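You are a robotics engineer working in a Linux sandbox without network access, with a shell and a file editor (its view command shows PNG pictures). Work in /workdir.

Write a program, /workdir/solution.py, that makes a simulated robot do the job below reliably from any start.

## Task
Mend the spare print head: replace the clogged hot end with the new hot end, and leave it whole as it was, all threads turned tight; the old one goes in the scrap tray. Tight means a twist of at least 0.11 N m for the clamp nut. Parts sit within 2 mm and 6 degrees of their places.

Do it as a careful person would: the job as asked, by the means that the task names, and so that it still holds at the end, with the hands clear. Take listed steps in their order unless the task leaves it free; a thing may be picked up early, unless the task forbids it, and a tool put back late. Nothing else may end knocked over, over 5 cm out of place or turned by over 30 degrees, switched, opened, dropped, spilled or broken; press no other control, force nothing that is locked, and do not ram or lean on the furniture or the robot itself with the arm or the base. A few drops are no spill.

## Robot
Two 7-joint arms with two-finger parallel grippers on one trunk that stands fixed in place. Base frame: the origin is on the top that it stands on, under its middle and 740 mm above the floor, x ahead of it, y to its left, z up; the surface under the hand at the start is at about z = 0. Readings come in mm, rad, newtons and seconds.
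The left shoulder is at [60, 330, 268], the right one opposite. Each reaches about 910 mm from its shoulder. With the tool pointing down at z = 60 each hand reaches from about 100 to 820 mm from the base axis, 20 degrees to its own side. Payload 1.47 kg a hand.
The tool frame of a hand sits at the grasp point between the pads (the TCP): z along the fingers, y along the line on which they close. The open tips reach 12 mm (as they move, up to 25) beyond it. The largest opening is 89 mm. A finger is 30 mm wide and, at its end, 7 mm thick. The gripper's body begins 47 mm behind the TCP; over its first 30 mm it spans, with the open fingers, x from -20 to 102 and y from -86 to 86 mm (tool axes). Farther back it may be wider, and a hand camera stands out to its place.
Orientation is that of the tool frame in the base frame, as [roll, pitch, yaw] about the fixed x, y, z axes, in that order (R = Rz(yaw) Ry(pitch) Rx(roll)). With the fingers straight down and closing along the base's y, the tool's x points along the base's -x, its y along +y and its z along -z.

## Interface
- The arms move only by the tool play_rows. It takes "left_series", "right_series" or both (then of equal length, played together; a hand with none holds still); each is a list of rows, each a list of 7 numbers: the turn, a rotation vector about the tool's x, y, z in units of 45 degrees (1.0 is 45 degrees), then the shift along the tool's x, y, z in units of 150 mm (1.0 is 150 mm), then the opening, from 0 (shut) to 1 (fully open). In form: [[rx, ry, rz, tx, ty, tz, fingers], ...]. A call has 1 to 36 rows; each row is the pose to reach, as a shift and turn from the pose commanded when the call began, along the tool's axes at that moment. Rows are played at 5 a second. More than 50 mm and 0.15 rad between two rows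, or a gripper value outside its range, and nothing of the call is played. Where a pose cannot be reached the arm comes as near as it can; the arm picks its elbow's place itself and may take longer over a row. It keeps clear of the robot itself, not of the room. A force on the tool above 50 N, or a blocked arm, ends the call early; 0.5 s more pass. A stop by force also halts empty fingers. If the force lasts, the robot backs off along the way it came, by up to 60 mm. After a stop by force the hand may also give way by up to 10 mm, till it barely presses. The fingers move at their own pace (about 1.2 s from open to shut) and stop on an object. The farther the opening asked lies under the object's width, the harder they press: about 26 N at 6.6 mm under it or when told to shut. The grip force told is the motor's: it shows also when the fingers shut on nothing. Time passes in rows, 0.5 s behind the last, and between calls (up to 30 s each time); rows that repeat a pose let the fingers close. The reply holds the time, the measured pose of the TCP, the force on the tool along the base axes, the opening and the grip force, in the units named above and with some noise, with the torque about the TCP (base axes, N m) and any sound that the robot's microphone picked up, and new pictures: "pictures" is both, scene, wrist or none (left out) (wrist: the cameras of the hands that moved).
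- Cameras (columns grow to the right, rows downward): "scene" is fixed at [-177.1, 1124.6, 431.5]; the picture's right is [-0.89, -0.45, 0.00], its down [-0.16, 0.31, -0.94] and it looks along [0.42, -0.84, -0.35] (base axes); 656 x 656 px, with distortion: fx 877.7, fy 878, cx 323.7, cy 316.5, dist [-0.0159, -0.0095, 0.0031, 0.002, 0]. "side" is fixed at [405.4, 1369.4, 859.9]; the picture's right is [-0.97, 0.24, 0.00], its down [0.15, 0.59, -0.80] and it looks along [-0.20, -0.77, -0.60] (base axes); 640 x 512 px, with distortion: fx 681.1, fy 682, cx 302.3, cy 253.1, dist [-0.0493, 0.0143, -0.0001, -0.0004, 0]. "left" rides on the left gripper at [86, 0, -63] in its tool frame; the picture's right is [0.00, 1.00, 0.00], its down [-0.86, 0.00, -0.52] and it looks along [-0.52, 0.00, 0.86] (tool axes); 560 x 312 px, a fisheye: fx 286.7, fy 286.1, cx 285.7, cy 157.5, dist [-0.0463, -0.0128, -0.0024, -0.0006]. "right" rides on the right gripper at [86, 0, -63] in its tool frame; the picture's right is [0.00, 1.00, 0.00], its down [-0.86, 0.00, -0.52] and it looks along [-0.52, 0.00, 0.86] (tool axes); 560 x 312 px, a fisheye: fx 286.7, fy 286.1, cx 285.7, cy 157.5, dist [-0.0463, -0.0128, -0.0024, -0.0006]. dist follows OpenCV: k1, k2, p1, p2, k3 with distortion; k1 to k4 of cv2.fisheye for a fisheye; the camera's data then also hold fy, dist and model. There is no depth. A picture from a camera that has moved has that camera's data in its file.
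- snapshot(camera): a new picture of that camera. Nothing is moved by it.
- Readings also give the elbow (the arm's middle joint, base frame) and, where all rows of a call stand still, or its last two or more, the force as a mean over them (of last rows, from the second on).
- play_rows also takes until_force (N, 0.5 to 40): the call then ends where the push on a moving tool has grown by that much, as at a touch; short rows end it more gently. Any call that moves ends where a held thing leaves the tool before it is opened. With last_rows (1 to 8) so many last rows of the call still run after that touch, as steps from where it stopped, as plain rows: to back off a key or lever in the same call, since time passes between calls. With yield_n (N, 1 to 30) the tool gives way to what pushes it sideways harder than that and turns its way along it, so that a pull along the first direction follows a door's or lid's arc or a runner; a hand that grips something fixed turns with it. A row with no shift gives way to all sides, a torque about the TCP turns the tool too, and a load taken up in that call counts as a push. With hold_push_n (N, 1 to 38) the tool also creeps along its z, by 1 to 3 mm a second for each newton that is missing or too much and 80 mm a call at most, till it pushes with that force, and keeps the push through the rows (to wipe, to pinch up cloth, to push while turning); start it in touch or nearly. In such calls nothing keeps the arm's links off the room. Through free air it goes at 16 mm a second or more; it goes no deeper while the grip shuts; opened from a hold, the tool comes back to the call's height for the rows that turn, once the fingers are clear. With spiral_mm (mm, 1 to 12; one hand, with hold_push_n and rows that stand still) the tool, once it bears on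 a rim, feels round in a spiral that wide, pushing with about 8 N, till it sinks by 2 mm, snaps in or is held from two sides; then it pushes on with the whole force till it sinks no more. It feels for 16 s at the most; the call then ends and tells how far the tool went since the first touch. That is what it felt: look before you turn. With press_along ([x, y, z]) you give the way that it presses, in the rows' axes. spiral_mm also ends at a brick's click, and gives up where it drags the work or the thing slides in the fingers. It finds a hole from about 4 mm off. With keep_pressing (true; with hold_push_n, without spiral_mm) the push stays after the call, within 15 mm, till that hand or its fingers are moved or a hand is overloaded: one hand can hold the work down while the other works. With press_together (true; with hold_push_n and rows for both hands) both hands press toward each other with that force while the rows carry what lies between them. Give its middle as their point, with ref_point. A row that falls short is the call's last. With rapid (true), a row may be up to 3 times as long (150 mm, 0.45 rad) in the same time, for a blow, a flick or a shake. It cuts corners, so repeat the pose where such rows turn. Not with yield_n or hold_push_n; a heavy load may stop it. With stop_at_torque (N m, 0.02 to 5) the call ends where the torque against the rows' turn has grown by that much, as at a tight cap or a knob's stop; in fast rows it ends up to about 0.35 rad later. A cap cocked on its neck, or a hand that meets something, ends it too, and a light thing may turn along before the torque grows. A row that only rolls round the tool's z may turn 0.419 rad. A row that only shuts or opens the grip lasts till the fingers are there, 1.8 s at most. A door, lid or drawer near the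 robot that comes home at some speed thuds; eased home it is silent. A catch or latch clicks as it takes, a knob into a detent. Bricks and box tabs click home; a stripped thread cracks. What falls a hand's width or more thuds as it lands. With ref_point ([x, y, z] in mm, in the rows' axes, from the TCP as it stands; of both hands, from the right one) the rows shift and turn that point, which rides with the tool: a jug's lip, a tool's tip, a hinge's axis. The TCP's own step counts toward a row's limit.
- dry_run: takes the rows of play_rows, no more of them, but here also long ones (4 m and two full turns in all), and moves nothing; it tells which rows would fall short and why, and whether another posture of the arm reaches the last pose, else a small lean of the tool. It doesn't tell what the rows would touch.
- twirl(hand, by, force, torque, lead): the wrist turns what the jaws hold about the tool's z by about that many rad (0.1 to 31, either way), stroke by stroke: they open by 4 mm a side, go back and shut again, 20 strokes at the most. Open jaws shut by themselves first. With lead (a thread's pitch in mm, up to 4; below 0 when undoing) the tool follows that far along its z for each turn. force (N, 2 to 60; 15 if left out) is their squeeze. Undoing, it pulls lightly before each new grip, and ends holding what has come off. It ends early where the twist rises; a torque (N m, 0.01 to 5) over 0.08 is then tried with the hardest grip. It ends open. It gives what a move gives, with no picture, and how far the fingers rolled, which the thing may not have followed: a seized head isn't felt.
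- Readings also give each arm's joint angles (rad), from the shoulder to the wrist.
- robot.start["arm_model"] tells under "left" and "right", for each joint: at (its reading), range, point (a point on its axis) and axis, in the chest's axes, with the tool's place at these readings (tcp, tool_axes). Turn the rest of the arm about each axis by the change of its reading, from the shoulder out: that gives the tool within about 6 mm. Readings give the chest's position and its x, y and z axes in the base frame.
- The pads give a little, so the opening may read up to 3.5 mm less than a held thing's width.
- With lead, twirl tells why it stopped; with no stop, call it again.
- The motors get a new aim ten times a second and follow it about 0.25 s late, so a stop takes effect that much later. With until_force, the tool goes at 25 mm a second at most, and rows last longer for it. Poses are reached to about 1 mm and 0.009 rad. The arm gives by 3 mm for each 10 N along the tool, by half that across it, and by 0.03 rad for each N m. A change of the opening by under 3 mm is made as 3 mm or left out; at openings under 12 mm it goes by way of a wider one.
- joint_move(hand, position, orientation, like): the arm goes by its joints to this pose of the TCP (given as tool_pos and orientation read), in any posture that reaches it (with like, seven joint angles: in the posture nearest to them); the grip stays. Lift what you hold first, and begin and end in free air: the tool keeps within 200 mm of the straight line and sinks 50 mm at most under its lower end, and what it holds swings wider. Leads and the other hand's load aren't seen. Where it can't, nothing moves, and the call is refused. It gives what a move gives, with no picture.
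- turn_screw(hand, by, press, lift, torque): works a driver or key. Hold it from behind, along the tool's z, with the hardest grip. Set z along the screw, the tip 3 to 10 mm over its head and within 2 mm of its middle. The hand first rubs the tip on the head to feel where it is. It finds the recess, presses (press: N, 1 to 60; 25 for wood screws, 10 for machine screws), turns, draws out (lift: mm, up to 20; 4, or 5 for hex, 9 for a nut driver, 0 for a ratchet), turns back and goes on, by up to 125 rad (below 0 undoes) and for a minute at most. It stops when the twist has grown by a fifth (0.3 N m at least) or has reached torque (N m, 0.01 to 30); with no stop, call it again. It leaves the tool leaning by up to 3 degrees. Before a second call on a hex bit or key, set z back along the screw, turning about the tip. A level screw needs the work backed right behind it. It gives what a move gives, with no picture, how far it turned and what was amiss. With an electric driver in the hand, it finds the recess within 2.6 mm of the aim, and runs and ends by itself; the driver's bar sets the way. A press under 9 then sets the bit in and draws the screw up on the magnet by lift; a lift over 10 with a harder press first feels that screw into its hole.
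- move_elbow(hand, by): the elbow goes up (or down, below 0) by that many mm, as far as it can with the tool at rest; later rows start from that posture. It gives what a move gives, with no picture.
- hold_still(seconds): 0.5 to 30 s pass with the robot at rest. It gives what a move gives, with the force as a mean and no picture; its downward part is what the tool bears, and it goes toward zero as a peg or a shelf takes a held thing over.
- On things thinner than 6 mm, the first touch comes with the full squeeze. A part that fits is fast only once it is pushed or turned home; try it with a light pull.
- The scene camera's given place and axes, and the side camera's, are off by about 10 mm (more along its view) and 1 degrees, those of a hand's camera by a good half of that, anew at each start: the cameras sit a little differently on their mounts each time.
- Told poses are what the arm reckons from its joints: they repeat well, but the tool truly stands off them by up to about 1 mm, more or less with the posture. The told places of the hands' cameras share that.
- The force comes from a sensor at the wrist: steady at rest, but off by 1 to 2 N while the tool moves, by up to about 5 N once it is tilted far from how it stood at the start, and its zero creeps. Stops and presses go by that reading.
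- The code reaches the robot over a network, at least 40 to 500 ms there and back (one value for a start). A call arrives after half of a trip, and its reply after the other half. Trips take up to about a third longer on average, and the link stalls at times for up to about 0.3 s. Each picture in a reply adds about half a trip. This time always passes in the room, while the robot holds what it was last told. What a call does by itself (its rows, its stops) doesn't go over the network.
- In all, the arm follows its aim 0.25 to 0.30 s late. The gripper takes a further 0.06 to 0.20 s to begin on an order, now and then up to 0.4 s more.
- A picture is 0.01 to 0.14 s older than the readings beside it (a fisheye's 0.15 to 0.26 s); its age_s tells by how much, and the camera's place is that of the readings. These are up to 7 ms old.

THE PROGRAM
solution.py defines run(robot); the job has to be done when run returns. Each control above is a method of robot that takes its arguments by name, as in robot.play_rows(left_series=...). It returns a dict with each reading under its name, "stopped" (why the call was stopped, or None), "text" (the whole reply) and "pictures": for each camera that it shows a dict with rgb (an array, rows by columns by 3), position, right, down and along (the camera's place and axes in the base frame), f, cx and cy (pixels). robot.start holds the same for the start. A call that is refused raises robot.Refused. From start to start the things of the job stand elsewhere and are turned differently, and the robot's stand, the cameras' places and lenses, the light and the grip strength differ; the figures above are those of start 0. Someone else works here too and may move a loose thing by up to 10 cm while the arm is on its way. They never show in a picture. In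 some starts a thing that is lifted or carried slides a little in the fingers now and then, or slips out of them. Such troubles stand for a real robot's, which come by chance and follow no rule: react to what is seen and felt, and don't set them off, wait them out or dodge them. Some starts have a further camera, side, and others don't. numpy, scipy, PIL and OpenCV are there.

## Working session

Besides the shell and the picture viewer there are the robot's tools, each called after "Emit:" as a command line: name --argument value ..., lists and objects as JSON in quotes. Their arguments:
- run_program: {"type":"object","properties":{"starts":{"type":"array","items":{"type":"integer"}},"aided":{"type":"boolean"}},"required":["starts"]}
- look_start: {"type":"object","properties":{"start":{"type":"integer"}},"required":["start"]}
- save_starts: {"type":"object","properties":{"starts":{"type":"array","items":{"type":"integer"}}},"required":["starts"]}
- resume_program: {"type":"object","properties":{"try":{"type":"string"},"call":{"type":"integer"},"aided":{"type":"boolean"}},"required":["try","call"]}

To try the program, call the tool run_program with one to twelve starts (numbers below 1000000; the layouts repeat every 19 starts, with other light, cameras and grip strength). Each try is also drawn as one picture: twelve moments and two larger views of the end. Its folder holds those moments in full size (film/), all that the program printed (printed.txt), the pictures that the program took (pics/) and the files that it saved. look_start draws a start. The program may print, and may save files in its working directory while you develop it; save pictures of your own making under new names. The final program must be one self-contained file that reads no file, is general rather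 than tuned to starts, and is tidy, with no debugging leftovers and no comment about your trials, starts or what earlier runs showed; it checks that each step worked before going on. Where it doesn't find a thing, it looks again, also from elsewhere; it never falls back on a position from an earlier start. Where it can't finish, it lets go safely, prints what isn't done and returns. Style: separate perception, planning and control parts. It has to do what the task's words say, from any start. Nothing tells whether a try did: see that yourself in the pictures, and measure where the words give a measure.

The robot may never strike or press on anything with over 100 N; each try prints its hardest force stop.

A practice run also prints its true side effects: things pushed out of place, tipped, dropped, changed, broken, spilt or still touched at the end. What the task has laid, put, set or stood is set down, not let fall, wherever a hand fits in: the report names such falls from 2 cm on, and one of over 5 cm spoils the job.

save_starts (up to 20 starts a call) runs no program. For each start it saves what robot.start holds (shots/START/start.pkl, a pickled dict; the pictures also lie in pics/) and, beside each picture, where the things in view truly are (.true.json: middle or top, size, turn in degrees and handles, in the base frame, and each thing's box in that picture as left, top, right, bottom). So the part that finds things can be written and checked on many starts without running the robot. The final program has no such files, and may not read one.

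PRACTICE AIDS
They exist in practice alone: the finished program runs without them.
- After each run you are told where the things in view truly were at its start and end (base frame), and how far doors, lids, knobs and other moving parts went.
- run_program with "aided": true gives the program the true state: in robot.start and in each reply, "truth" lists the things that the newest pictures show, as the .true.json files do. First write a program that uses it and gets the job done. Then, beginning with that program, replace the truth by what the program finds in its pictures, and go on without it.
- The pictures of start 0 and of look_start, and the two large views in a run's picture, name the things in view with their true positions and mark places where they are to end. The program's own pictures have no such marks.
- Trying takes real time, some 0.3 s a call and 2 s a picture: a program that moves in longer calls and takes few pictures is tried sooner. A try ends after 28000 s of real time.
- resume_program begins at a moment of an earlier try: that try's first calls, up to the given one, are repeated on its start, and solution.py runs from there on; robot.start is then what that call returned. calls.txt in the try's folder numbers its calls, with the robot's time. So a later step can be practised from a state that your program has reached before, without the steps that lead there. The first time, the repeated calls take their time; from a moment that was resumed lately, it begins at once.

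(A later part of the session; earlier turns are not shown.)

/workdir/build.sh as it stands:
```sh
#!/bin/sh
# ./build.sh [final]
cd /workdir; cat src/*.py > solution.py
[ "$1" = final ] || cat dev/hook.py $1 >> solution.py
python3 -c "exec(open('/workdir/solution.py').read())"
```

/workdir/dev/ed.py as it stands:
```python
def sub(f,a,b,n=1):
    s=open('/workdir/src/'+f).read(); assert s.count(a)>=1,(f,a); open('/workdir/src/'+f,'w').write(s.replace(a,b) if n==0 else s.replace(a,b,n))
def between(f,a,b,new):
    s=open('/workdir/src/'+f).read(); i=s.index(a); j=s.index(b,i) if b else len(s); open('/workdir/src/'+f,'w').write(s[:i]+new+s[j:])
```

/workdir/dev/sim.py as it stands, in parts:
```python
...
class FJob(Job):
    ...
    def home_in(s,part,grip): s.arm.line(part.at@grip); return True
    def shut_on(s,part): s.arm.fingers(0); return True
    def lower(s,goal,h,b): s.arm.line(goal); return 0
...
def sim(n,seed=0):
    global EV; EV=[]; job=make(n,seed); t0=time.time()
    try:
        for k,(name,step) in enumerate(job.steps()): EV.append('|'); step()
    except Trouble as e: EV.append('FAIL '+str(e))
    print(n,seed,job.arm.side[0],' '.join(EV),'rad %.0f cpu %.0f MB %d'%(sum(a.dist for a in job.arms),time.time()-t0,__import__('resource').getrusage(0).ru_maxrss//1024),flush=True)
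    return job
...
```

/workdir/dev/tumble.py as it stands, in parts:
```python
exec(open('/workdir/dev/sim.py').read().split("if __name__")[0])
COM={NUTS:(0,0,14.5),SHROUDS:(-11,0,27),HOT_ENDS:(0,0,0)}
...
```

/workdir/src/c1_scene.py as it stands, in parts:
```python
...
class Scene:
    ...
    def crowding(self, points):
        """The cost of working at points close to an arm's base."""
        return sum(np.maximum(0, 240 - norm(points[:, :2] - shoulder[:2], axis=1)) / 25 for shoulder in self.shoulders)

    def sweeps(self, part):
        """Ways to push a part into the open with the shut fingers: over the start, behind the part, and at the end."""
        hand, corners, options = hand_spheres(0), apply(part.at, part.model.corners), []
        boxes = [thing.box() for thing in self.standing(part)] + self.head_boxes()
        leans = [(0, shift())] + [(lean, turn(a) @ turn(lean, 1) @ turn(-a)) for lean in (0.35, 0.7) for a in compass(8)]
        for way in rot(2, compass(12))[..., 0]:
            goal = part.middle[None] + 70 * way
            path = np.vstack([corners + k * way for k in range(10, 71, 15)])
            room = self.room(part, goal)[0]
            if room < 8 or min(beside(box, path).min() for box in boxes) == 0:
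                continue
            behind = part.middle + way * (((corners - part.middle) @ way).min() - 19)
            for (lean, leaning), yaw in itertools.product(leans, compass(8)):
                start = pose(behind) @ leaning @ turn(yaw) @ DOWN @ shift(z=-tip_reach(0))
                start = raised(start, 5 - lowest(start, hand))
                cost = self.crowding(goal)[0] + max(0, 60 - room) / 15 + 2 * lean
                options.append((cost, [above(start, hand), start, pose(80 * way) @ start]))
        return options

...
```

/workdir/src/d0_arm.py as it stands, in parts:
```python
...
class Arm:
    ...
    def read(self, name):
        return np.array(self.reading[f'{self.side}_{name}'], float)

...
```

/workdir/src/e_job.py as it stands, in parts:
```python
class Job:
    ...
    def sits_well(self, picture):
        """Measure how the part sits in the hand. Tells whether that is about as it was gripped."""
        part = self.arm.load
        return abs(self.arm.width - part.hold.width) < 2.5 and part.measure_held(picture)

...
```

Emit:
run_program --starts '[141,143,146,149,162,165,168,169]' --aided true

```text
start 141: the program ran to its end; ended at 1496 s after 719 calls; force stops 0; side effects: none; picture: runs/029_start141/film.png
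truly, at the start (base frame, mm): new hot end middle [332.0, 197.0, 11.0], turned -133.0 degrees; fan shroud middle [228.0, 270.0, 50.0], turned -90.0 degrees; clamp nut middle [253.0, 256.0, 70.0], turned -90.0 degrees; clogged hot end middle [209.0, 270.0, 44.0], turned -90.0 degrees; scrap top [230.0, 470.0, 4.0], turned -87.0 degrees; leaflet middle [507.0, 354.0, 133.0], turned -88.0 degrees; ball bearing middle [290.0, -114.0, 16.0], turned -90.0 degrees; ball bearing middle [289.0, -148.0, 15.0], turned 0.0 degrees; scrap tray middle [230.0, 470.0, 13.0], turned -87.0 degrees; ball bearing middle [289.0, -188.0, 15.0], turned 0.0 degrees; ball bearing middle [289.0, -228.0, 15.0], turned 0.0 degrees; axle pin middle [141.0, -130.0, 7.0], turned -170.0 degrees
truly, at the end (base frame, mm): new hot end middle [209.0, 270.0, 44.0], turned -90.0 degrees; fan shroud middle [228.0, 270.0, 50.0], turned -90.0 degrees; clamp nut middle [253.0, 256.0, 70.0], turned 75.0 degrees; clogged hot end middle [235.0, 468.0, 15.0], turned -177.0 degrees; scrap top [234.0, 468.0, 4.0], turned -87.0 degrees; scrap tray middle [234.0, 468.0, 13.0], turned -87.0 degrees; leaflet middle [507.0, 354.0, 133.0], turned -88.0 degrees; leaflet middle [479.0, -380.0, 133.0], turned -90.0 degrees; platter middle [260.0, -580.0, 11.0], turned -90.0 degrees; turntable base middle [210.0, -380.0, 30.0], turned -90.0 degrees
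calls 719 pics 94 real 1508 cpu 247 MB 342

start 143: the program ran to its end; ended at 1042 s after 546 calls; force stops 0; side effects: none; picture: runs/029_start143/film.png
truly, at the start (base frame, mm): new hot end middle [338.0, 214.0, 11.0], turned 96.0 degrees; fan shroud middle [228.0, 270.0, 50.0], turned -90.0 degrees; clamp nut middle [253.0, 256.0, 70.0], turned -90.0 degrees; clogged hot end middle [209.0, 270.0, 44.0], turned -90.0 degrees; scrap top [133.0, 184.0, 4.0], turned -102.0 degrees; leaflet middle [505.0, 291.0, 133.0], turned -89.0 degrees; ball bearing middle [290.0, -114.0, 16.0], turned -90.0 degrees; ball bearing middle [289.0, -148.0, 15.0], turned 0.0 degrees; ball bearing middle [289.0, -188.0, 15.0], turned 0.0 degrees; scrap tray middle [133.0, 184.0, 13.0], turned -102.0 degrees; ball bearing middle [289.0, -228.0, 15.0], turned 0.0 degrees; axle pin middle [141.0, -130.0, 7.0], turned -170.0 degrees; axle pin middle [141.0, -190.0, 7.0], turned -175.0 degrees
truly, at the end (base frame, mm): new hot end middle [210.0, 270.0, 44.0], turned -90.0 degrees; fan shroud middle [228.0, 270.0, 50.0], turned -90.0 degrees; clamp nut middle [253.0, 256.0, 70.0], turned 3.0 degrees; clogged hot end middle [133.0, 182.0, 15.0], turned 168.0 degrees; scrap top [133.0, 183.0, 4.0], turned -102.0 degrees; leaflet middle [505.0, 291.0, 133.0], turned -89.0 degrees; scrap tray middle [133.0, 183.0, 13.0], turned -102.0 degrees; ball bearing middle [290.0, -114.0, 16.0], turned -90.0 degrees; platter middle [260.0, -580.0, 11.0], turned -90.0 degrees; ball bearing middle [289.0, -148.0, 15.0], turned 0.0 degrees; axle pin middle [141.0, -130.0, 7.0], turned -170.0 degrees
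calls 546 pics 68 real 1087 cpu 127 MB 350

start 146: the program ran to its end; ended at 2148 s after 1348 calls; force stops 0; side effects: none; picture: runs/029_start146/film.png
truly, at the start (base frame, mm): new hot end middle [274.0, 343.0, 11.0], turned 47.0 degrees; fan shroud middle [228.0, 270.0, 50.0], turned -90.0 degrees; clamp nut middle [253.0, 256.0, 70.0], turned -90.0 degrees; clogged hot end middle [209.0, 270.0, 44.0], turned -90.0 degrees; scrap top [230.0, 470.0, 4.0], turned -87.0 degrees; leaflet middle [467.0, 298.0, 133.0], turned -81.0 degrees; scrap tray middle [230.0, 470.0, 13.0], turned -87.0 degrees; ball bearing middle [290.0, -114.0, 16.0], turned -90.0 degrees; ball bearing middle [289.0, -148.0, 15.0], turned 0.0 degrees
truly, at the end (base frame, mm): new hot end middle [274.0, 343.0, 11.0], turned 47.0 degrees; fan shroud middle [295.0, 130.0, 19.0], turned -90.0 degrees; clamp nut middle [320.0, 210.0, 11.0], turned -83.0 degrees; clogged hot end middle [265.0, 444.0, 15.0], turned 4.0 degrees; scrap top [227.0, 469.0, 4.0], turned -86.0 degrees; leaflet middle [467.0, 298.0, 133.0], turned -81.0 degrees; scrap tray middle [227.0, 469.0, 13.0], turned -86.0 degrees; leaflet middle [479.0, -380.0, 133.0], turned -90.0 degrees; platter middle [260.0, -580.0, 11.0], turned -90.0 degrees; turntable base middle [210.0, -380.0, 30.0], turned -90.0 degrees
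Stopped: the clogged hot end is not to be found. Not done: put the clogged hot end in the scrap tray; put in the new hot end; put on the fan shroud; put on the clamp nut and tighten it.
calls 1348 pics 206 real 2141 cpu 575 MB 351

start 149: the program ran to its end; ended at 1007 s after 548 calls; force stops 0; side effects: none; picture: runs/029_start149/film.png
truly, at the start (base frame, mm): new hot end middle [286.0, 204.0, 11.0], turned -33.0 degrees; fan shroud middle [228.0, 320.0, 50.0], turned -90.0 degrees; clamp nut middle [253.0, 306.0, 70.0], turned -90.0 degrees; clogged hot end middle [209.0, 320.0, 44.0], turned -90.0 degrees; scrap top [230.0, 520.0, 4.0], turned -87.0 degrees; ball bearing middle [290.0, -64.0, 16.0], turned -90.0 degrees; ball bearing middle [289.0, -98.0, 15.0], turned 0.0 degrees; ball bearing middle [289.0, -138.0, 15.0], turned 0.0 degrees; scrap tray middle [230.0, 520.0, 13.0], turned -87.0 degrees; ball bearing middle [289.0, -178.0, 15.0], turned 0.0 degrees; leaflet middle [500.0, 389.0, 133.0], turned -92.0 degrees; axle pin middle [141.0, -80.0, 7.0], turned -170.0 degrees; axle pin middle [141.0, -140.0, 7.0], turned -175.0 degrees
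truly, at the end (base frame, mm): new hot end middle [210.0, 320.0, 44.0], turned -90.0 degrees; fan shroud middle [228.0, 320.0, 50.0], turned -90.0 degrees; clamp nut middle [253.0, 306.0, 70.0], turned -13.0 degrees; clogged hot end middle [231.0, 520.0, 15.0], turned 2.0 degrees; scrap top [230.0, 520.0, 4.0], turned -87.0 degrees; leaflet middle [500.0, 389.0, 133.0], turned -92.0 degrees; scrap tray middle [230.0, 520.0, 13.0], turned -87.0 degrees; platter middle [260.0, -530.0, 11.0], turned -90.0 degrees; ball bearing middle [290.0, -64.0, 16.0], turned -90.0 degrees
calls 548 pics 65 real 1061 cpu 125 MB 356

start 162: the program ran to its end; ended at 1490 s after 689 calls; force stops 0; side effects: none; picture: runs/029_start162/film.png
truly, at the start (base frame, mm): new hot end middle [338.0, 214.0, 11.0], turned 96.0 degrees; fan shroud middle [228.0, 270.0, 50.0], turned -90.0 degrees; clamp nut middle [253.0, 256.0, 70.0], turned -90.0 degrees; clogged hot end middle [209.0, 270.0, 44.0], turned -90.0 degrees; scrap top [133.0, 184.0, 4.0], turned -102.0 degrees; leaflet middle [505.0, 291.0, 133.0], turned -89.0 degrees; ball bearing middle [290.0, -114.0, 16.0], turned -90.0 degrees; ball bearing middle [289.0, -148.0, 15.0], turned 0.0 degrees; ball bearing middle [289.0, -188.0, 15.0], turned 0.0 degrees; ball bearing middle [289.0, -228.0, 15.0], turned 0.0 degrees
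truly, at the end (base frame, mm): new hot end middle [209.0, 270.0, 44.0], turned -89.0 degrees; fan shroud middle [228.0, 270.0, 50.0], turned -90.0 degrees; clamp nut middle [253.0, 256.0, 70.0], turned 69.0 degrees; clogged hot end middle [133.0, 185.0, 15.0], turned 137.0 degrees; scrap top [131.0, 182.0, 4.0], turned -103.0 degrees; leaflet middle [505.0, 291.0, 133.0], turned -89.0 degrees; scrap tray middle [131.0, 182.0, 13.0], turned -103.0 degrees; platter middle [260.0, -580.0, 11.0], turned -90.0 degrees
calls 689 pics 90 real 1470 cpu 210 MB 346

start 165: the program ran to its end; ended at 1485 s after 888 calls; force stops 0; side effects: none; picture: runs/029_start165/film.png
truly, at the start (base frame, mm): new hot end middle [274.0, 343.0, 11.0], turned 47.0 degrees; fan shroud middle [228.0, 270.0, 50.0], turned -90.0 degrees; clamp nut middle [253.0, 256.0, 70.0], turned -90.0 degrees; clogged hot end middle [209.0, 270.0, 44.0], turned -90.0 degrees; scrap top [230.0, 470.0, 4.0], turned -87.0 degrees; leaflet middle [467.0, 298.0, 133.0], turned -81.0 degrees; ball bearing middle [290.0, -114.0, 16.0], turned -90.0 degrees; ball bearing middle [289.0, -148.0, 15.0], turned 0.0 degrees; scrap tray middle [230.0, 470.0, 13.0], turned -87.0 degrees; ball bearing middle [289.0, -188.0, 15.0], turned 0.0 degrees; ball bearing middle [289.0, -228.0, 15.0], turned 0.0 degrees
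truly, at the end (base frame, mm): new hot end middle [274.0, 343.0, 11.0], turned 47.0 degrees; fan shroud middle [296.0, 116.0, 19.0], turned -135.0 degrees; clamp nut middle [320.0, 210.0, 11.0], turned -86.0 degrees; clogged hot end middle [148.0, 306.0, 11.0], turned 155.0 degrees; scrap top [230.0, 470.0, 4.0], turned -87.0 degrees; leaflet middle [467.0, 298.0, 133.0], turned -81.0 degrees; scrap tray middle [230.0, 470.0, 13.0], turned -87.0 degrees; axle pin middle [141.0, -130.0, 7.0], turned -170.0 degrees; axle pin middle [141.0, -190.0, 7.0], turned -175.0 degrees; ball bearing middle [290.0, -114.0, 16.0], turned -90.0 degrees; axle pin middle [142.0, -250.0, 7.0], turned -180.0 degrees
Stopped: the clogged hot end lies where it cannot be gripped. Not done: put the clogged hot end in the scrap tray; put in the new hot end; put on the fan shroud; put on the clamp nut and tighten it.
calls 888 pics 78 real 1545 cpu 334 MB 358

start 168: the program ran to its end; ended at 1404 s after 792 calls; force stops 0; side effects: none; picture: runs/029_start168/film.png
truly, at the start (base frame, mm): new hot end middle [286.0, 204.0, 11.0], turned -33.0 degrees; fan shroud middle [228.0, 320.0, 50.0], turned -90.0 degrees; clamp nut middle [253.0, 306.0, 70.0], turned -90.0 degrees; clogged hot end middle [209.0, 320.0, 44.0], turned -90.0 degrees; scrap top [230.0, 520.0, 4.0], turned -87.0 degrees; scrap tray middle [230.0, 520.0, 13.0], turned -87.0 degrees; ball bearing middle [290.0, -64.0, 16.0], turned -90.0 degrees; ball bearing middle [289.0, -98.0, 15.0], turned 0.0 degrees; leaflet middle [500.0, 389.0, 133.0], turned -92.0 degrees; ball bearing middle [289.0, -138.0, 15.0], turned 0.0 degrees; ball bearing middle [289.0, -178.0, 15.0], turned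 0.0 degrees
truly, at the end (base frame, mm): new hot end middle [210.0, 320.0, 44.0], turned -90.0 degrees; fan shroud middle [228.0, 320.0, 50.0], turned -90.0 degrees; clamp nut middle [253.0, 306.0, 70.0], turned 32.0 degrees; clogged hot end middle [230.0, 519.0, 15.0], turned 3.0 degrees; scrap top [230.0, 519.0, 4.0], turned -87.0 degrees; scrap tray middle [230.0, 519.0, 13.0], turned -87.0 degrees; leaflet middle [500.0, 389.0, 133.0], turned -92.0 degrees; platter middle [260.0, -530.0, 11.0], turned -90.0 degrees
calls 792 pics 101 real 1497 cpu 260 MB 361

start 169: the program ran to its end; ended at 1873 s after 886 calls; force stops 0; side effects: none; picture: runs/029_start169/film.png
truly, at the start (base frame, mm): new hot end middle [157.0, 155.0, 11.0], turned -115.0 degrees; fan shroud middle [228.0, 270.0, 50.0], turned -90.0 degrees; clamp nut middle [253.0, 256.0, 70.0], turned -90.0 degrees; clogged hot end middle [209.0, 270.0, 44.0], turned -90.0 degrees; scrap top [230.0, 470.0, 4.0], turned -87.0 degrees; scrap tray middle [230.0, 470.0, 13.0], turned -87.0 degrees; leaflet middle [453.0, 266.0, 133.0], turned -74.0 degrees; ball bearing middle [290.0, -114.0, 16.0], turned -90.0 degrees; ball bearing middle [289.0, -148.0, 15.0], turned 0.0 degrees; ball bearing middle [289.0, -188.0, 15.0], turned 0.0 degrees; ball bearing middle [289.0, -228.0, 15.0], turned 0.0 degrees
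truly, at the end (base frame, mm): new hot end middle [209.0, 270.0, 44.0], turned -90.0 degrees; fan shroud middle [228.0, 270.0, 50.0], turned -90.0 degrees; clamp nut middle [253.0, 256.0, 70.0], turned -161.0 degrees; clogged hot end middle [230.0, 470.0, 15.0], turned 2.0 degrees; scrap top [230.0, 472.0, 4.0], turned -87.0 degrees; leaflet middle [453.0, 266.0, 133.0], turned -74.0 degrees; scrap tray middle [230.0, 472.0, 13.0], turned -87.0 degrees; platter middle [260.0, -580.0, 11.0], turned -90.0 degrees
calls 886 pics 127 real 1738 cpu 288 MB 351
```

```bash
cd /workdir; for s in 141 146 165; do echo == $s; sed -n '/DROP/,$p' runs/029_start$s/log.txt | grep "DROP\|sweep\|change_hands\|could_take\|study \[.*True\|pick \|home_in.*False\|stopped in\|calibrate\|study \[.*score 0.[45]" | sed 's/\[\[,([^)]*)\]\]//; s/(2[23].\... 2[67].\... [^)]*)//; s/ q \[[^]]*\]//' | cut -c1-170 | head -42; done
```

```text
== 141
  DROP clogged hot end from 126
    study [pic37,pic38,pic39]    -> True (123.89 249.07 10.80 | 0.0 0.0 -134.8) up 1 seat 0 score 0.65
 pick clogged_end !! OutOfReach('the clogged hot end lies where it cannot be gripped')
  home_in clogged_end (0.00 -1.26 15.82 | 180.0 30.0 90.0) -> False 
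      study [pic43,pic44,pic45]    -> True (123.17 249.30 10.80 | 0.0 0.0 -135.3) up 1 seat 0 score 0.62
  home_in clogged_end (0.00 -1.26 15.82 | 180.0 30.0 90.0) -> False 
      study [pic49,pic50,pic51]    -> True (123.40 249.45 10.80 | 0.0 0.0 -135.4) up 1 seat 0 score 0.62
 could_take  clogged_end -> False 
 sweep clogged_end -> True 
     study [pic62,pic63,pic64]    -> True (65.47 214.11 10.80 | 0.0 0.0 -136.4) up 1 seat 0 score 0.56
 pick clogged_end !! Slipped('practice')
  DROP clogged hot end from 80
    study [pic68,pic69,pic70]    -> True (223.32 443.54 15.34 | 75.6 0.3 -106.5) up 0 seat 0 score 0.61
 pick clogged_end -> None 
    #512 t1042 p23 {'until': 3.5}[359.9, 419.4, 51.7] yaw -90 w 23.5 F [0.7, 0.1, 0.0] Mz 0.06 stopped in row 16 (left hand): force err [-0.1, 0.3, 5.4]
     study [pic72,pic73,pic74]    -> True (367.98 492.60 10.80 | 0.0 0.0 -94.8) up 1 seat 0 score 0.64
 pick clogged_end -> None 
    #550 t1116 p23 {'until': 3.5}[234.7, 469.2, 34.9] yaw -87 w 22.1 F [0.6, 0.3, 0.2] Mz 0.01 stopped in row 17 (left hand): force err [-0.3, 0.4, 4.0]
 pick new_end -> None 
     #583 t1171 p26 {'until': 3.5}[210.8, 269.8, 69.8] yaw 0 w 22.1 F [0.5, 0.3, 0.2] Mz 0.01 stopped in row 12 (left hand): force err [0.7, 0.3, 8.9]
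 pick fan_shroud -> None 
     #619 t1243 p26 {'until': 3.5}[216.5, 269.4, 68.6] yaw 0 w 44.1 F [0.1, 0.4, 0.3] Mz 0.01 stopped in row 23 (left hand): force err [0.2, -0.5, 2.5]
 pick clamp_nut -> None 
    #648 t1298 p26 {'until': 3.5}[253.8, 256.8, 102.6] yaw 80 w 21.2 F [0.8, 0.3, -0.3] Mz 0.00 stopped in row 20 (left hand): force err [0.2, 0.8, 3.2]
  #705 t1468 p20 {'stop_': 0.07}[253.7, 255.8, 97.8] yaw 13 w 20.8 F [0.2, 0.7, -0.1] Mz -0.01 stopped in row 10 (left hand): the torque grew by the amount asked err [-0.
  #709 t1477 p31 {'stop_': 0.187}[253.2, 255.1, 96.6] yaw 62 w 20.8 F [0.4, 0.6, -0.1] Mz -0.07 stopped in row 9 (left hand): the torque grew by the amount asked err [-0.
  #713 t1487 p21 {'stop_': 0.132}[253.2, 255.7, 97.6] yaw 65 w 20.8 F [1.2, 0.1, -0.2] Mz 0.05 stopped in row 10 (left hand): the torque grew by the amount asked err [-0.
== 146
  DROP clogged hot end from 109
    study [pic27,pic28,pic29]    -> False (273.38 342.70 10.80 | 0.0 0.0 135.0) up 0 seat 0 score 0.40
    study [pic46,pic47,pic48]    -> True (94.92 189.43 10.80 | 0.0 0.0 -135.7) up 1 seat 0 score 0.58
 pick clogged_end !! Slipped('practice')
  DROP clogged hot end from 80
    study [pic52,pic53,pic54]    -> False (274.49 342.24 10.80 | 0.0 0.0 137.9) up 0 seat 0 score 0.41
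    study [pic55,pic56,pic57]    -> True (266.19 444.26 17.56 | 20.7 -18.7 -92.9) up 0 seat 0 score 0.45
 pick clogged_end !! Trouble('the clogged hot end is not to be found')
     study [pic76,pic77,pic78]    -> False (277.06 342.02 10.80 | 0.0 0.0 140.7) up 0 seat 0 score 0.40
     study [pic113,pic114]    -> False (-1.68 302.90 10.80 | 0.0 0.0 -17.9) up 0 seat 0 score 0.50
     study [pic203,pic204,pic205]    -> False (272.01 380.20 10.80 | 0.0 0.0 80.7) up 0 seat 0 score 0.45
== 165
  DROP clogged hot end from 128
    study [pic30,pic31]    -> True (131.94 280.06 10.80 | 0.0 0.0 66.4) up 1 seat 0 score 0.58
 pick clogged_end !! OutOfReach('the clogged hot end lies where it cannot be gripped')
 could_take  clogged_end -> False 
 sweep clogged_end -> False 
 change_hands  -> None 
  calibrate print_head -> None (82.55 0.99 -64.32 | -31.3 0.5 89.5)
 pick clogged_end !! OutOfReach('the clogged hot end lies where it cannot be gripped')
 could_take  clogged_end -> False 
 sweep clogged_end -> True 
     study [pic42,pic43]    -> True (145.25 301.61 10.80 | 0.0 0.0 66.6) up 1 seat 0 score 0.61
 pick clogged_end !! OutOfReach('the clogged hot end lies where it cannot be gripped')
 could_take  clogged_end -> False 
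 sweep clogged_end -> True 
     study [pic45,pic46]    -> True (145.44 301.73 10.80 | 0.0 0.0 66.5) up 1 seat 0 score 0.67
 pick clogged_end !! OutOfReach('the clogged hot end lies where it cannot be gripped')
 could_take  clogged_end -> False 
 sweep clogged_end -> True 
     study [pic48,pic49]    -> True (146.65 302.45 15.52 | -20.4 15.4 69.0) up 0 seat 0 score 0.46
 pick clogged_end !! OutOfReach('the clogged hot end lies where it cannot be gripped')
 could_take  clogged_end -> False 
 sweep clogged_end -> True 
     study [pic54,pic55]    -> True (145.15 301.88 10.80 | 0.0 0.0 65.3) up 1 seat 0 score 0.66
 pick clogged_end !! OutOfReach('the clogged hot end lies where it cannot be gripped')
 could_take  clogged_end -> False 
 sweep clogged_end -> True 
     study [pic57,pic58]    -> True (145.45 301.95 10.80 | 0.0 0.0 65.9) up 1 seat 0 score 0.57
 pick clogged_end !! OutOfReach('the clogged hot end lies where it cannot be gripped')
 could_take  clogged_end -> False 
 sweep clogged_end -> True 
     study [pic60,pic61]    -> True (146.43 301.78 10.80 | 0.0 0.0 68.8) up 1 seat 0 score 0.54
 pick clogged_end !! OutOfReach('the clogged hot end lies where it cannot be gripped')
 could_take  clogged_end -> False 
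 sweep clogged_end -> True 
     study [pic66,pic67]    -> False (149.74 305.43 10.80 | 0.0 0.0 -107.9) up 0 seat 0 score 0.42
     study [pic75,pic76,pic77]    -> True (148.33 305.71 10.80 | 0.0 0.0 65.2) up 1 seat 0 score 0.56
 pick clogged_end !! OutOfReach('the clogged hot end lies where it cannot be gripped')
```

```bash
cd /workdir; grep -A8 "sweep clogged_end -> True" runs/029_start165/log.txt | grep "#\|travel \[[0-9]*\] \[clog" | cut -c1-330 | head -12; grep -c "sweep" runs/029_start*/log.txt; grep -A7 "sweep clogged_end -> True" runs/029_start1{41,62,68,69}/log.txt | grep "#" | cut -c13-260 | head -20
```

```text
  #334 t620 p2 [208.3, 314.1, 148.1] yaw 4 w 0.0 F [0.1, 0.3, 0.2] Mz 0.04 q [0.6, 0.8, 1.0, 1.6, -0.9, 1.0, 1.8]  err [-0.2, -0.0, 0.1]
  travel [816] [clogged_end] -> 122 q [0.12, 0.74, 1.32, 2.26, -1.76, 0.42, 1.15]
   #335 joint_move REFUSED it found no way there; nothing moved
  #338 t632 p6 {'until': 4}[106.8, 224.3, 33.0] yaw 90 w 0.0 F [0.4, 0.1, 0.2] Mz 0.07 q [0.3, 1.0, 1.1, 2.2, -2.2, 0.5, 1.4]  err [0.2, -0.2, 0.0]
  #339 t634 p5 {'until': 5}[124.3, 254.7, 33.1] yaw 90 w 0.0 F [0.2, -0.1, 0.3] Mz 0.05 q [0.3, 1.0, 1.1, 2.1, -2.1, 0.5, 1.3] right hand out of reach, approached as far as the arm can: row 2 (row 2: the arm would meet the robot's body; short by 5.0 mm and 0.0 rad) err [-22.3, -39.1, 0.1]
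    #340 t635 p6 [124.5, 254.5, 35.5] yaw 90 w 0.0 F [0.5, 0.3, -0.1] Mz 0.07 q [0.3, 1.0, 1.1, 2.1, -2.1, 0.5, 1.3] right hand out of reach, approached as far as the arm can: row 1 (row 1: the arm would meet the robot's body; short by 19.0 mm and 0.0 rad) err [0.4, -0.3, -104.5]
  #408 t724 p2 [226.9, 319.4, 204.1] yaw 30 w 0.0 F [-0.2, 0.3, 0.2] Mz 0.03 q [0.8, 1.2, 1.6, 0.9, -1.3, 1.8, 1.2]  err [0.2, -0.2, -0.5]
  travel [680] [clogged_end] -> 553 q [0.99, 1.25, 1.08, 0.67, -0.64, 1.55, 0.77]
  #411 t731 p6 {'until': 4}[160.3, 353.0, 111.4] yaw 47 w 0.0 F [0.3, 0.6, 0.1] Mz 0.01 q [1.0, 1.3, 1.1, 0.8, -0.6, 1.5, 0.8] right hand out of reach, approached as far as the arm can: row 2 (row 2: the arm would meet the robot's body; short by 15.0 mm and 0.0 rad) err [-0.2, 0.0, 79.6]
    #412 t732 p3 [160.5, 352.9, 140.3] yaw 47 w 0.0 F [-0.3, 0.5, 0.0] Mz 0.01 q [1.0, 1.2, 1.1, 0.7, -0.6, 1.5, 0.8]  err [-0.0, -0.1, 0.3]
  #468 t817 p2 [227.4, 319.8, 204.7] yaw 30 w 0.0 F [-0.2, 0.7, -0.6] Mz 0.03 q [1.0, 1.7, 2.6, 0.9, -2.4, 2.2, 1.1]  err [-0.1, -0.1, 0.1]
  travel [680] [clogged_end] -> 149 q [0.42, 1.44, 1.68, 1.45, -1.12, 1.58, -2.01]
runs/029_start141/log.txt:1
runs/029_start143/log.txt:0
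runs/029_start146/log.txt:0
runs/029_start149/log.txt:0
runs/029_start162/log.txt:0
runs/029_start165/log.txt:8
runs/029_start168/log.txt:1
runs/029_start169/log.txt:0
rt141/log.txt-  #380 t769 p2 [126.5, 196.8, 139.6] yaw -90 w 0.0 F [0.4, 0.0, 0.0] Mz 0.00 q [2.3, -0.8, -0.7, 2.8, 2.6, -1.0, -2.6]  err [-0.4, 0.3, -0.4]
rt141/log.txt-  #383 t792 p6 {'until': 4}[172.7, 264.2, 33.1] yaw -45 w 0.0 F [0.3, 0.6, -0.2] Mz 0.04 q [2.5, -1.0, -1.6, 2.8, 2.1, -1.1, -2.0]  err [-0.3, 0.5, 0.4]
rt141/log.txt-  #384 t797 p5 {'until': 5}[103.7, 223.7, 33.3] yaw -45 w 0.0 F [0.6, 0.6, 0.0] Mz 0.06 q [2.9, -1.0, -1.6, 2.8, 2.2, -1.0, -1.7]  err [0.0, -0.0, 0.6]
rt141/log.txt-    #385 t799 p6 [103.4, 224.0, 140.0] yaw -45 w 0.0 F [0.8, 0.4, -0.7] Mz 0.05 q [2.7, -1.0, -1.1, 2.7, 2.5, -1.3, -1.7]  err [-0.3, 0.3, 0.0]
rt168/log.txt-  #392 t684 p2 [89.4, 463.8, 204.6] yaw 60 w 0.0 F [0.2, -0.8, -1.3] Mz 0.00 q [-1.0, -1.4, -0.2, 3.0, -0.2, 1.6, 0.0]  err [0.3, -0.0, 0.0]
rt168/log.txt-  #395 t709 p6 {'until': 4}[10.2, 434.4, 31.4] yaw 37 w 0.0 F [0.9, -2.1, -0.4] Mz -0.06 q [-0.8, -0.2, -1.1, 2.9, -0.3, 1.1, -0.7]  err [-0.1, -0.4, 0.2]
rt168/log.txt-  #396 t713 p5 {'until': 5}[80.0, 475.1, 30.9] yaw 37 w 0.0 F [0.9, -2.4, -0.4] Mz -0.06 q [-0.5, 0.0, -1.0, 2.8, 0.1, 1.1, -0.8]  err [0.5, 0.3, -0.3]
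rt168/log.txt-    #397 t715 p6 [79.4, 474.2, 140.2] yaw 37 w 0.0 F [0.9, -2.4, -0.5] Mz -0.07 q [-0.7, -0.5, -0.8, 2.7, -0.2, 1.5, -0.4]  err [-0.1, -0.6, 0.2]
```

```bash
cd /workdir; python3 - <<'E'
exec(open('/workdir/dev/ed.py').read())
sub('c1_scene.py',"cost = self.crowding(goal)[0] + max(0, 60 - room) / 15 + 2 * lean\n","cost = self.crowding(goal)[0] + max(0, 60 - room) / 15 + 2 * lean + self.random.uniform(0, 3)\n")
s=open('/workdir/dev/sim.py').read()
s=s.replace("    def shut_on(s,part)","    def sits_well(s,p): return True\n    def shut_on(s,part)")
open('/workdir/dev/sim.py','w').write(s)
E
time OMP_NUM_THREADS=1 timeout 570 python3 dev/sim.py [0] 2>&1 | cut -c1-150
```

```text
0 0 l | 8.2 inf swap | -2.6 | | | | | 2.6 rad 33 cpu 25 MB 119
1 0 l | 2.3 inf swap | -2.6 | | | | | 2.6 rad 29 cpu 28 MB 119
3 0 l | 2.2 inf swap | -2.6 | | | | | 2.6 rad 27 cpu 23 MB 126
2 0 r | inf 3.6 swap | -2.6 | | tilt | | | 2.6 rad 37 cpu 56 MB 126
4 0 l | 6.7 inf swap | -2.6 | | | | | 2.6 rad 33 cpu 30 MB 126
6 0 r | 24.3 12.9 swap | -2.6 | | | | | 2.6 rad 40 cpu 21 MB 126
5 0 l | 3.8 inf swap | -2.6 | | | | | 2.6 rad 21 cpu 24 MB 126
8 0 l | 1.3 inf swap | -2.6 | | | | | 2.6 rad 29 cpu 27 MB 126
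7 0 l | 8.5 10.0 swap | -2.6 | | | | | 2.6 rad 25 cpu 29 MB 126
10 0 l | 3.3 inf swap | -2.6 | | | | | 2.6 rad 26 cpu 28 MB 126
9 0 l | 3.6 21.6 swap | -2.6 | | tilt | | | 2.6 rad 32 cpu 31 MB 127
11 0 l | 5.7 inf swap | -2.6 | | | | | 2.6 rad 29 cpu 28 MB 127
12 0 l | 3.4 inf swap | -2.6 | | | | | 2.6 rad 38 cpu 27 MB 127
13 0 l | 7.3 inf swap | -2.6 | | | | | 2.6 rad 35 cpu 25 MB 127
14 0 l | 1.3 inf swap | -2.6 | | | | | 2.6 rad 34 cpu 31 MB 127
16 0 l | 4.1 inf swap | -2.6 | | | | | 2.6 rad 27 cpu 22 MB 127
15 0 l | 3.7 5.1 swap | -2.6 | | | | | 2.6 rad 32 cpu 35 MB 127
17 0 l | 1.3 inf swap | -2.6 | | | | | 2.6 rad 31 cpu 29 MB 127
18 0 l | 2.5 4.0 swap | -2.6 | | | | | 2.0 rad 21 cpu 29 MB 127
real	4m38.138s
user	8m54.382s
sys	0m7.971s
```

```bash
cd /workdir; ./build.sh; rm -rf runs/028_*; tail -5 solution.py; cat dev/fin.py
```

```text
    try: return _note(self, reading, target)
    finally:
        if _LOG and _LOG[-1].lstrip().startswith('#%d ' % _S['n']) and 'hold' not in _LOG[-1]:
            _LOG[-1] += ' err %s' % _r((self.tool - target)[:3, 3])
Arm.note = _note2
import pickle,glob,sys,re
for d in sorted(sum((glob.glob(f'/workdir/runs/{a}*/pics.pkl') for a in sys.argv[1:]),[])):
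    D=pickle.load(open(d,'rb')); last={}
    for p in D['pics']:
        for t in p['truth'] or []: last[t['name']]=t
    L=open(d.replace('pics.pkl','log.txt')).read().split('\n')
    mz=[re.search(r'Mz (\S+)',l).group(1)+('*' if 'stopped in' in l else '') for l in L if "'stop_': 0.1" in l][-3:]
    print(d.split('/')[-2],*[(n.split()[0],last[n]['centre'][2],last[n]['tilt']) for n in ('new hot end','fan shroud','clamp nut') if n in last],mz)
```

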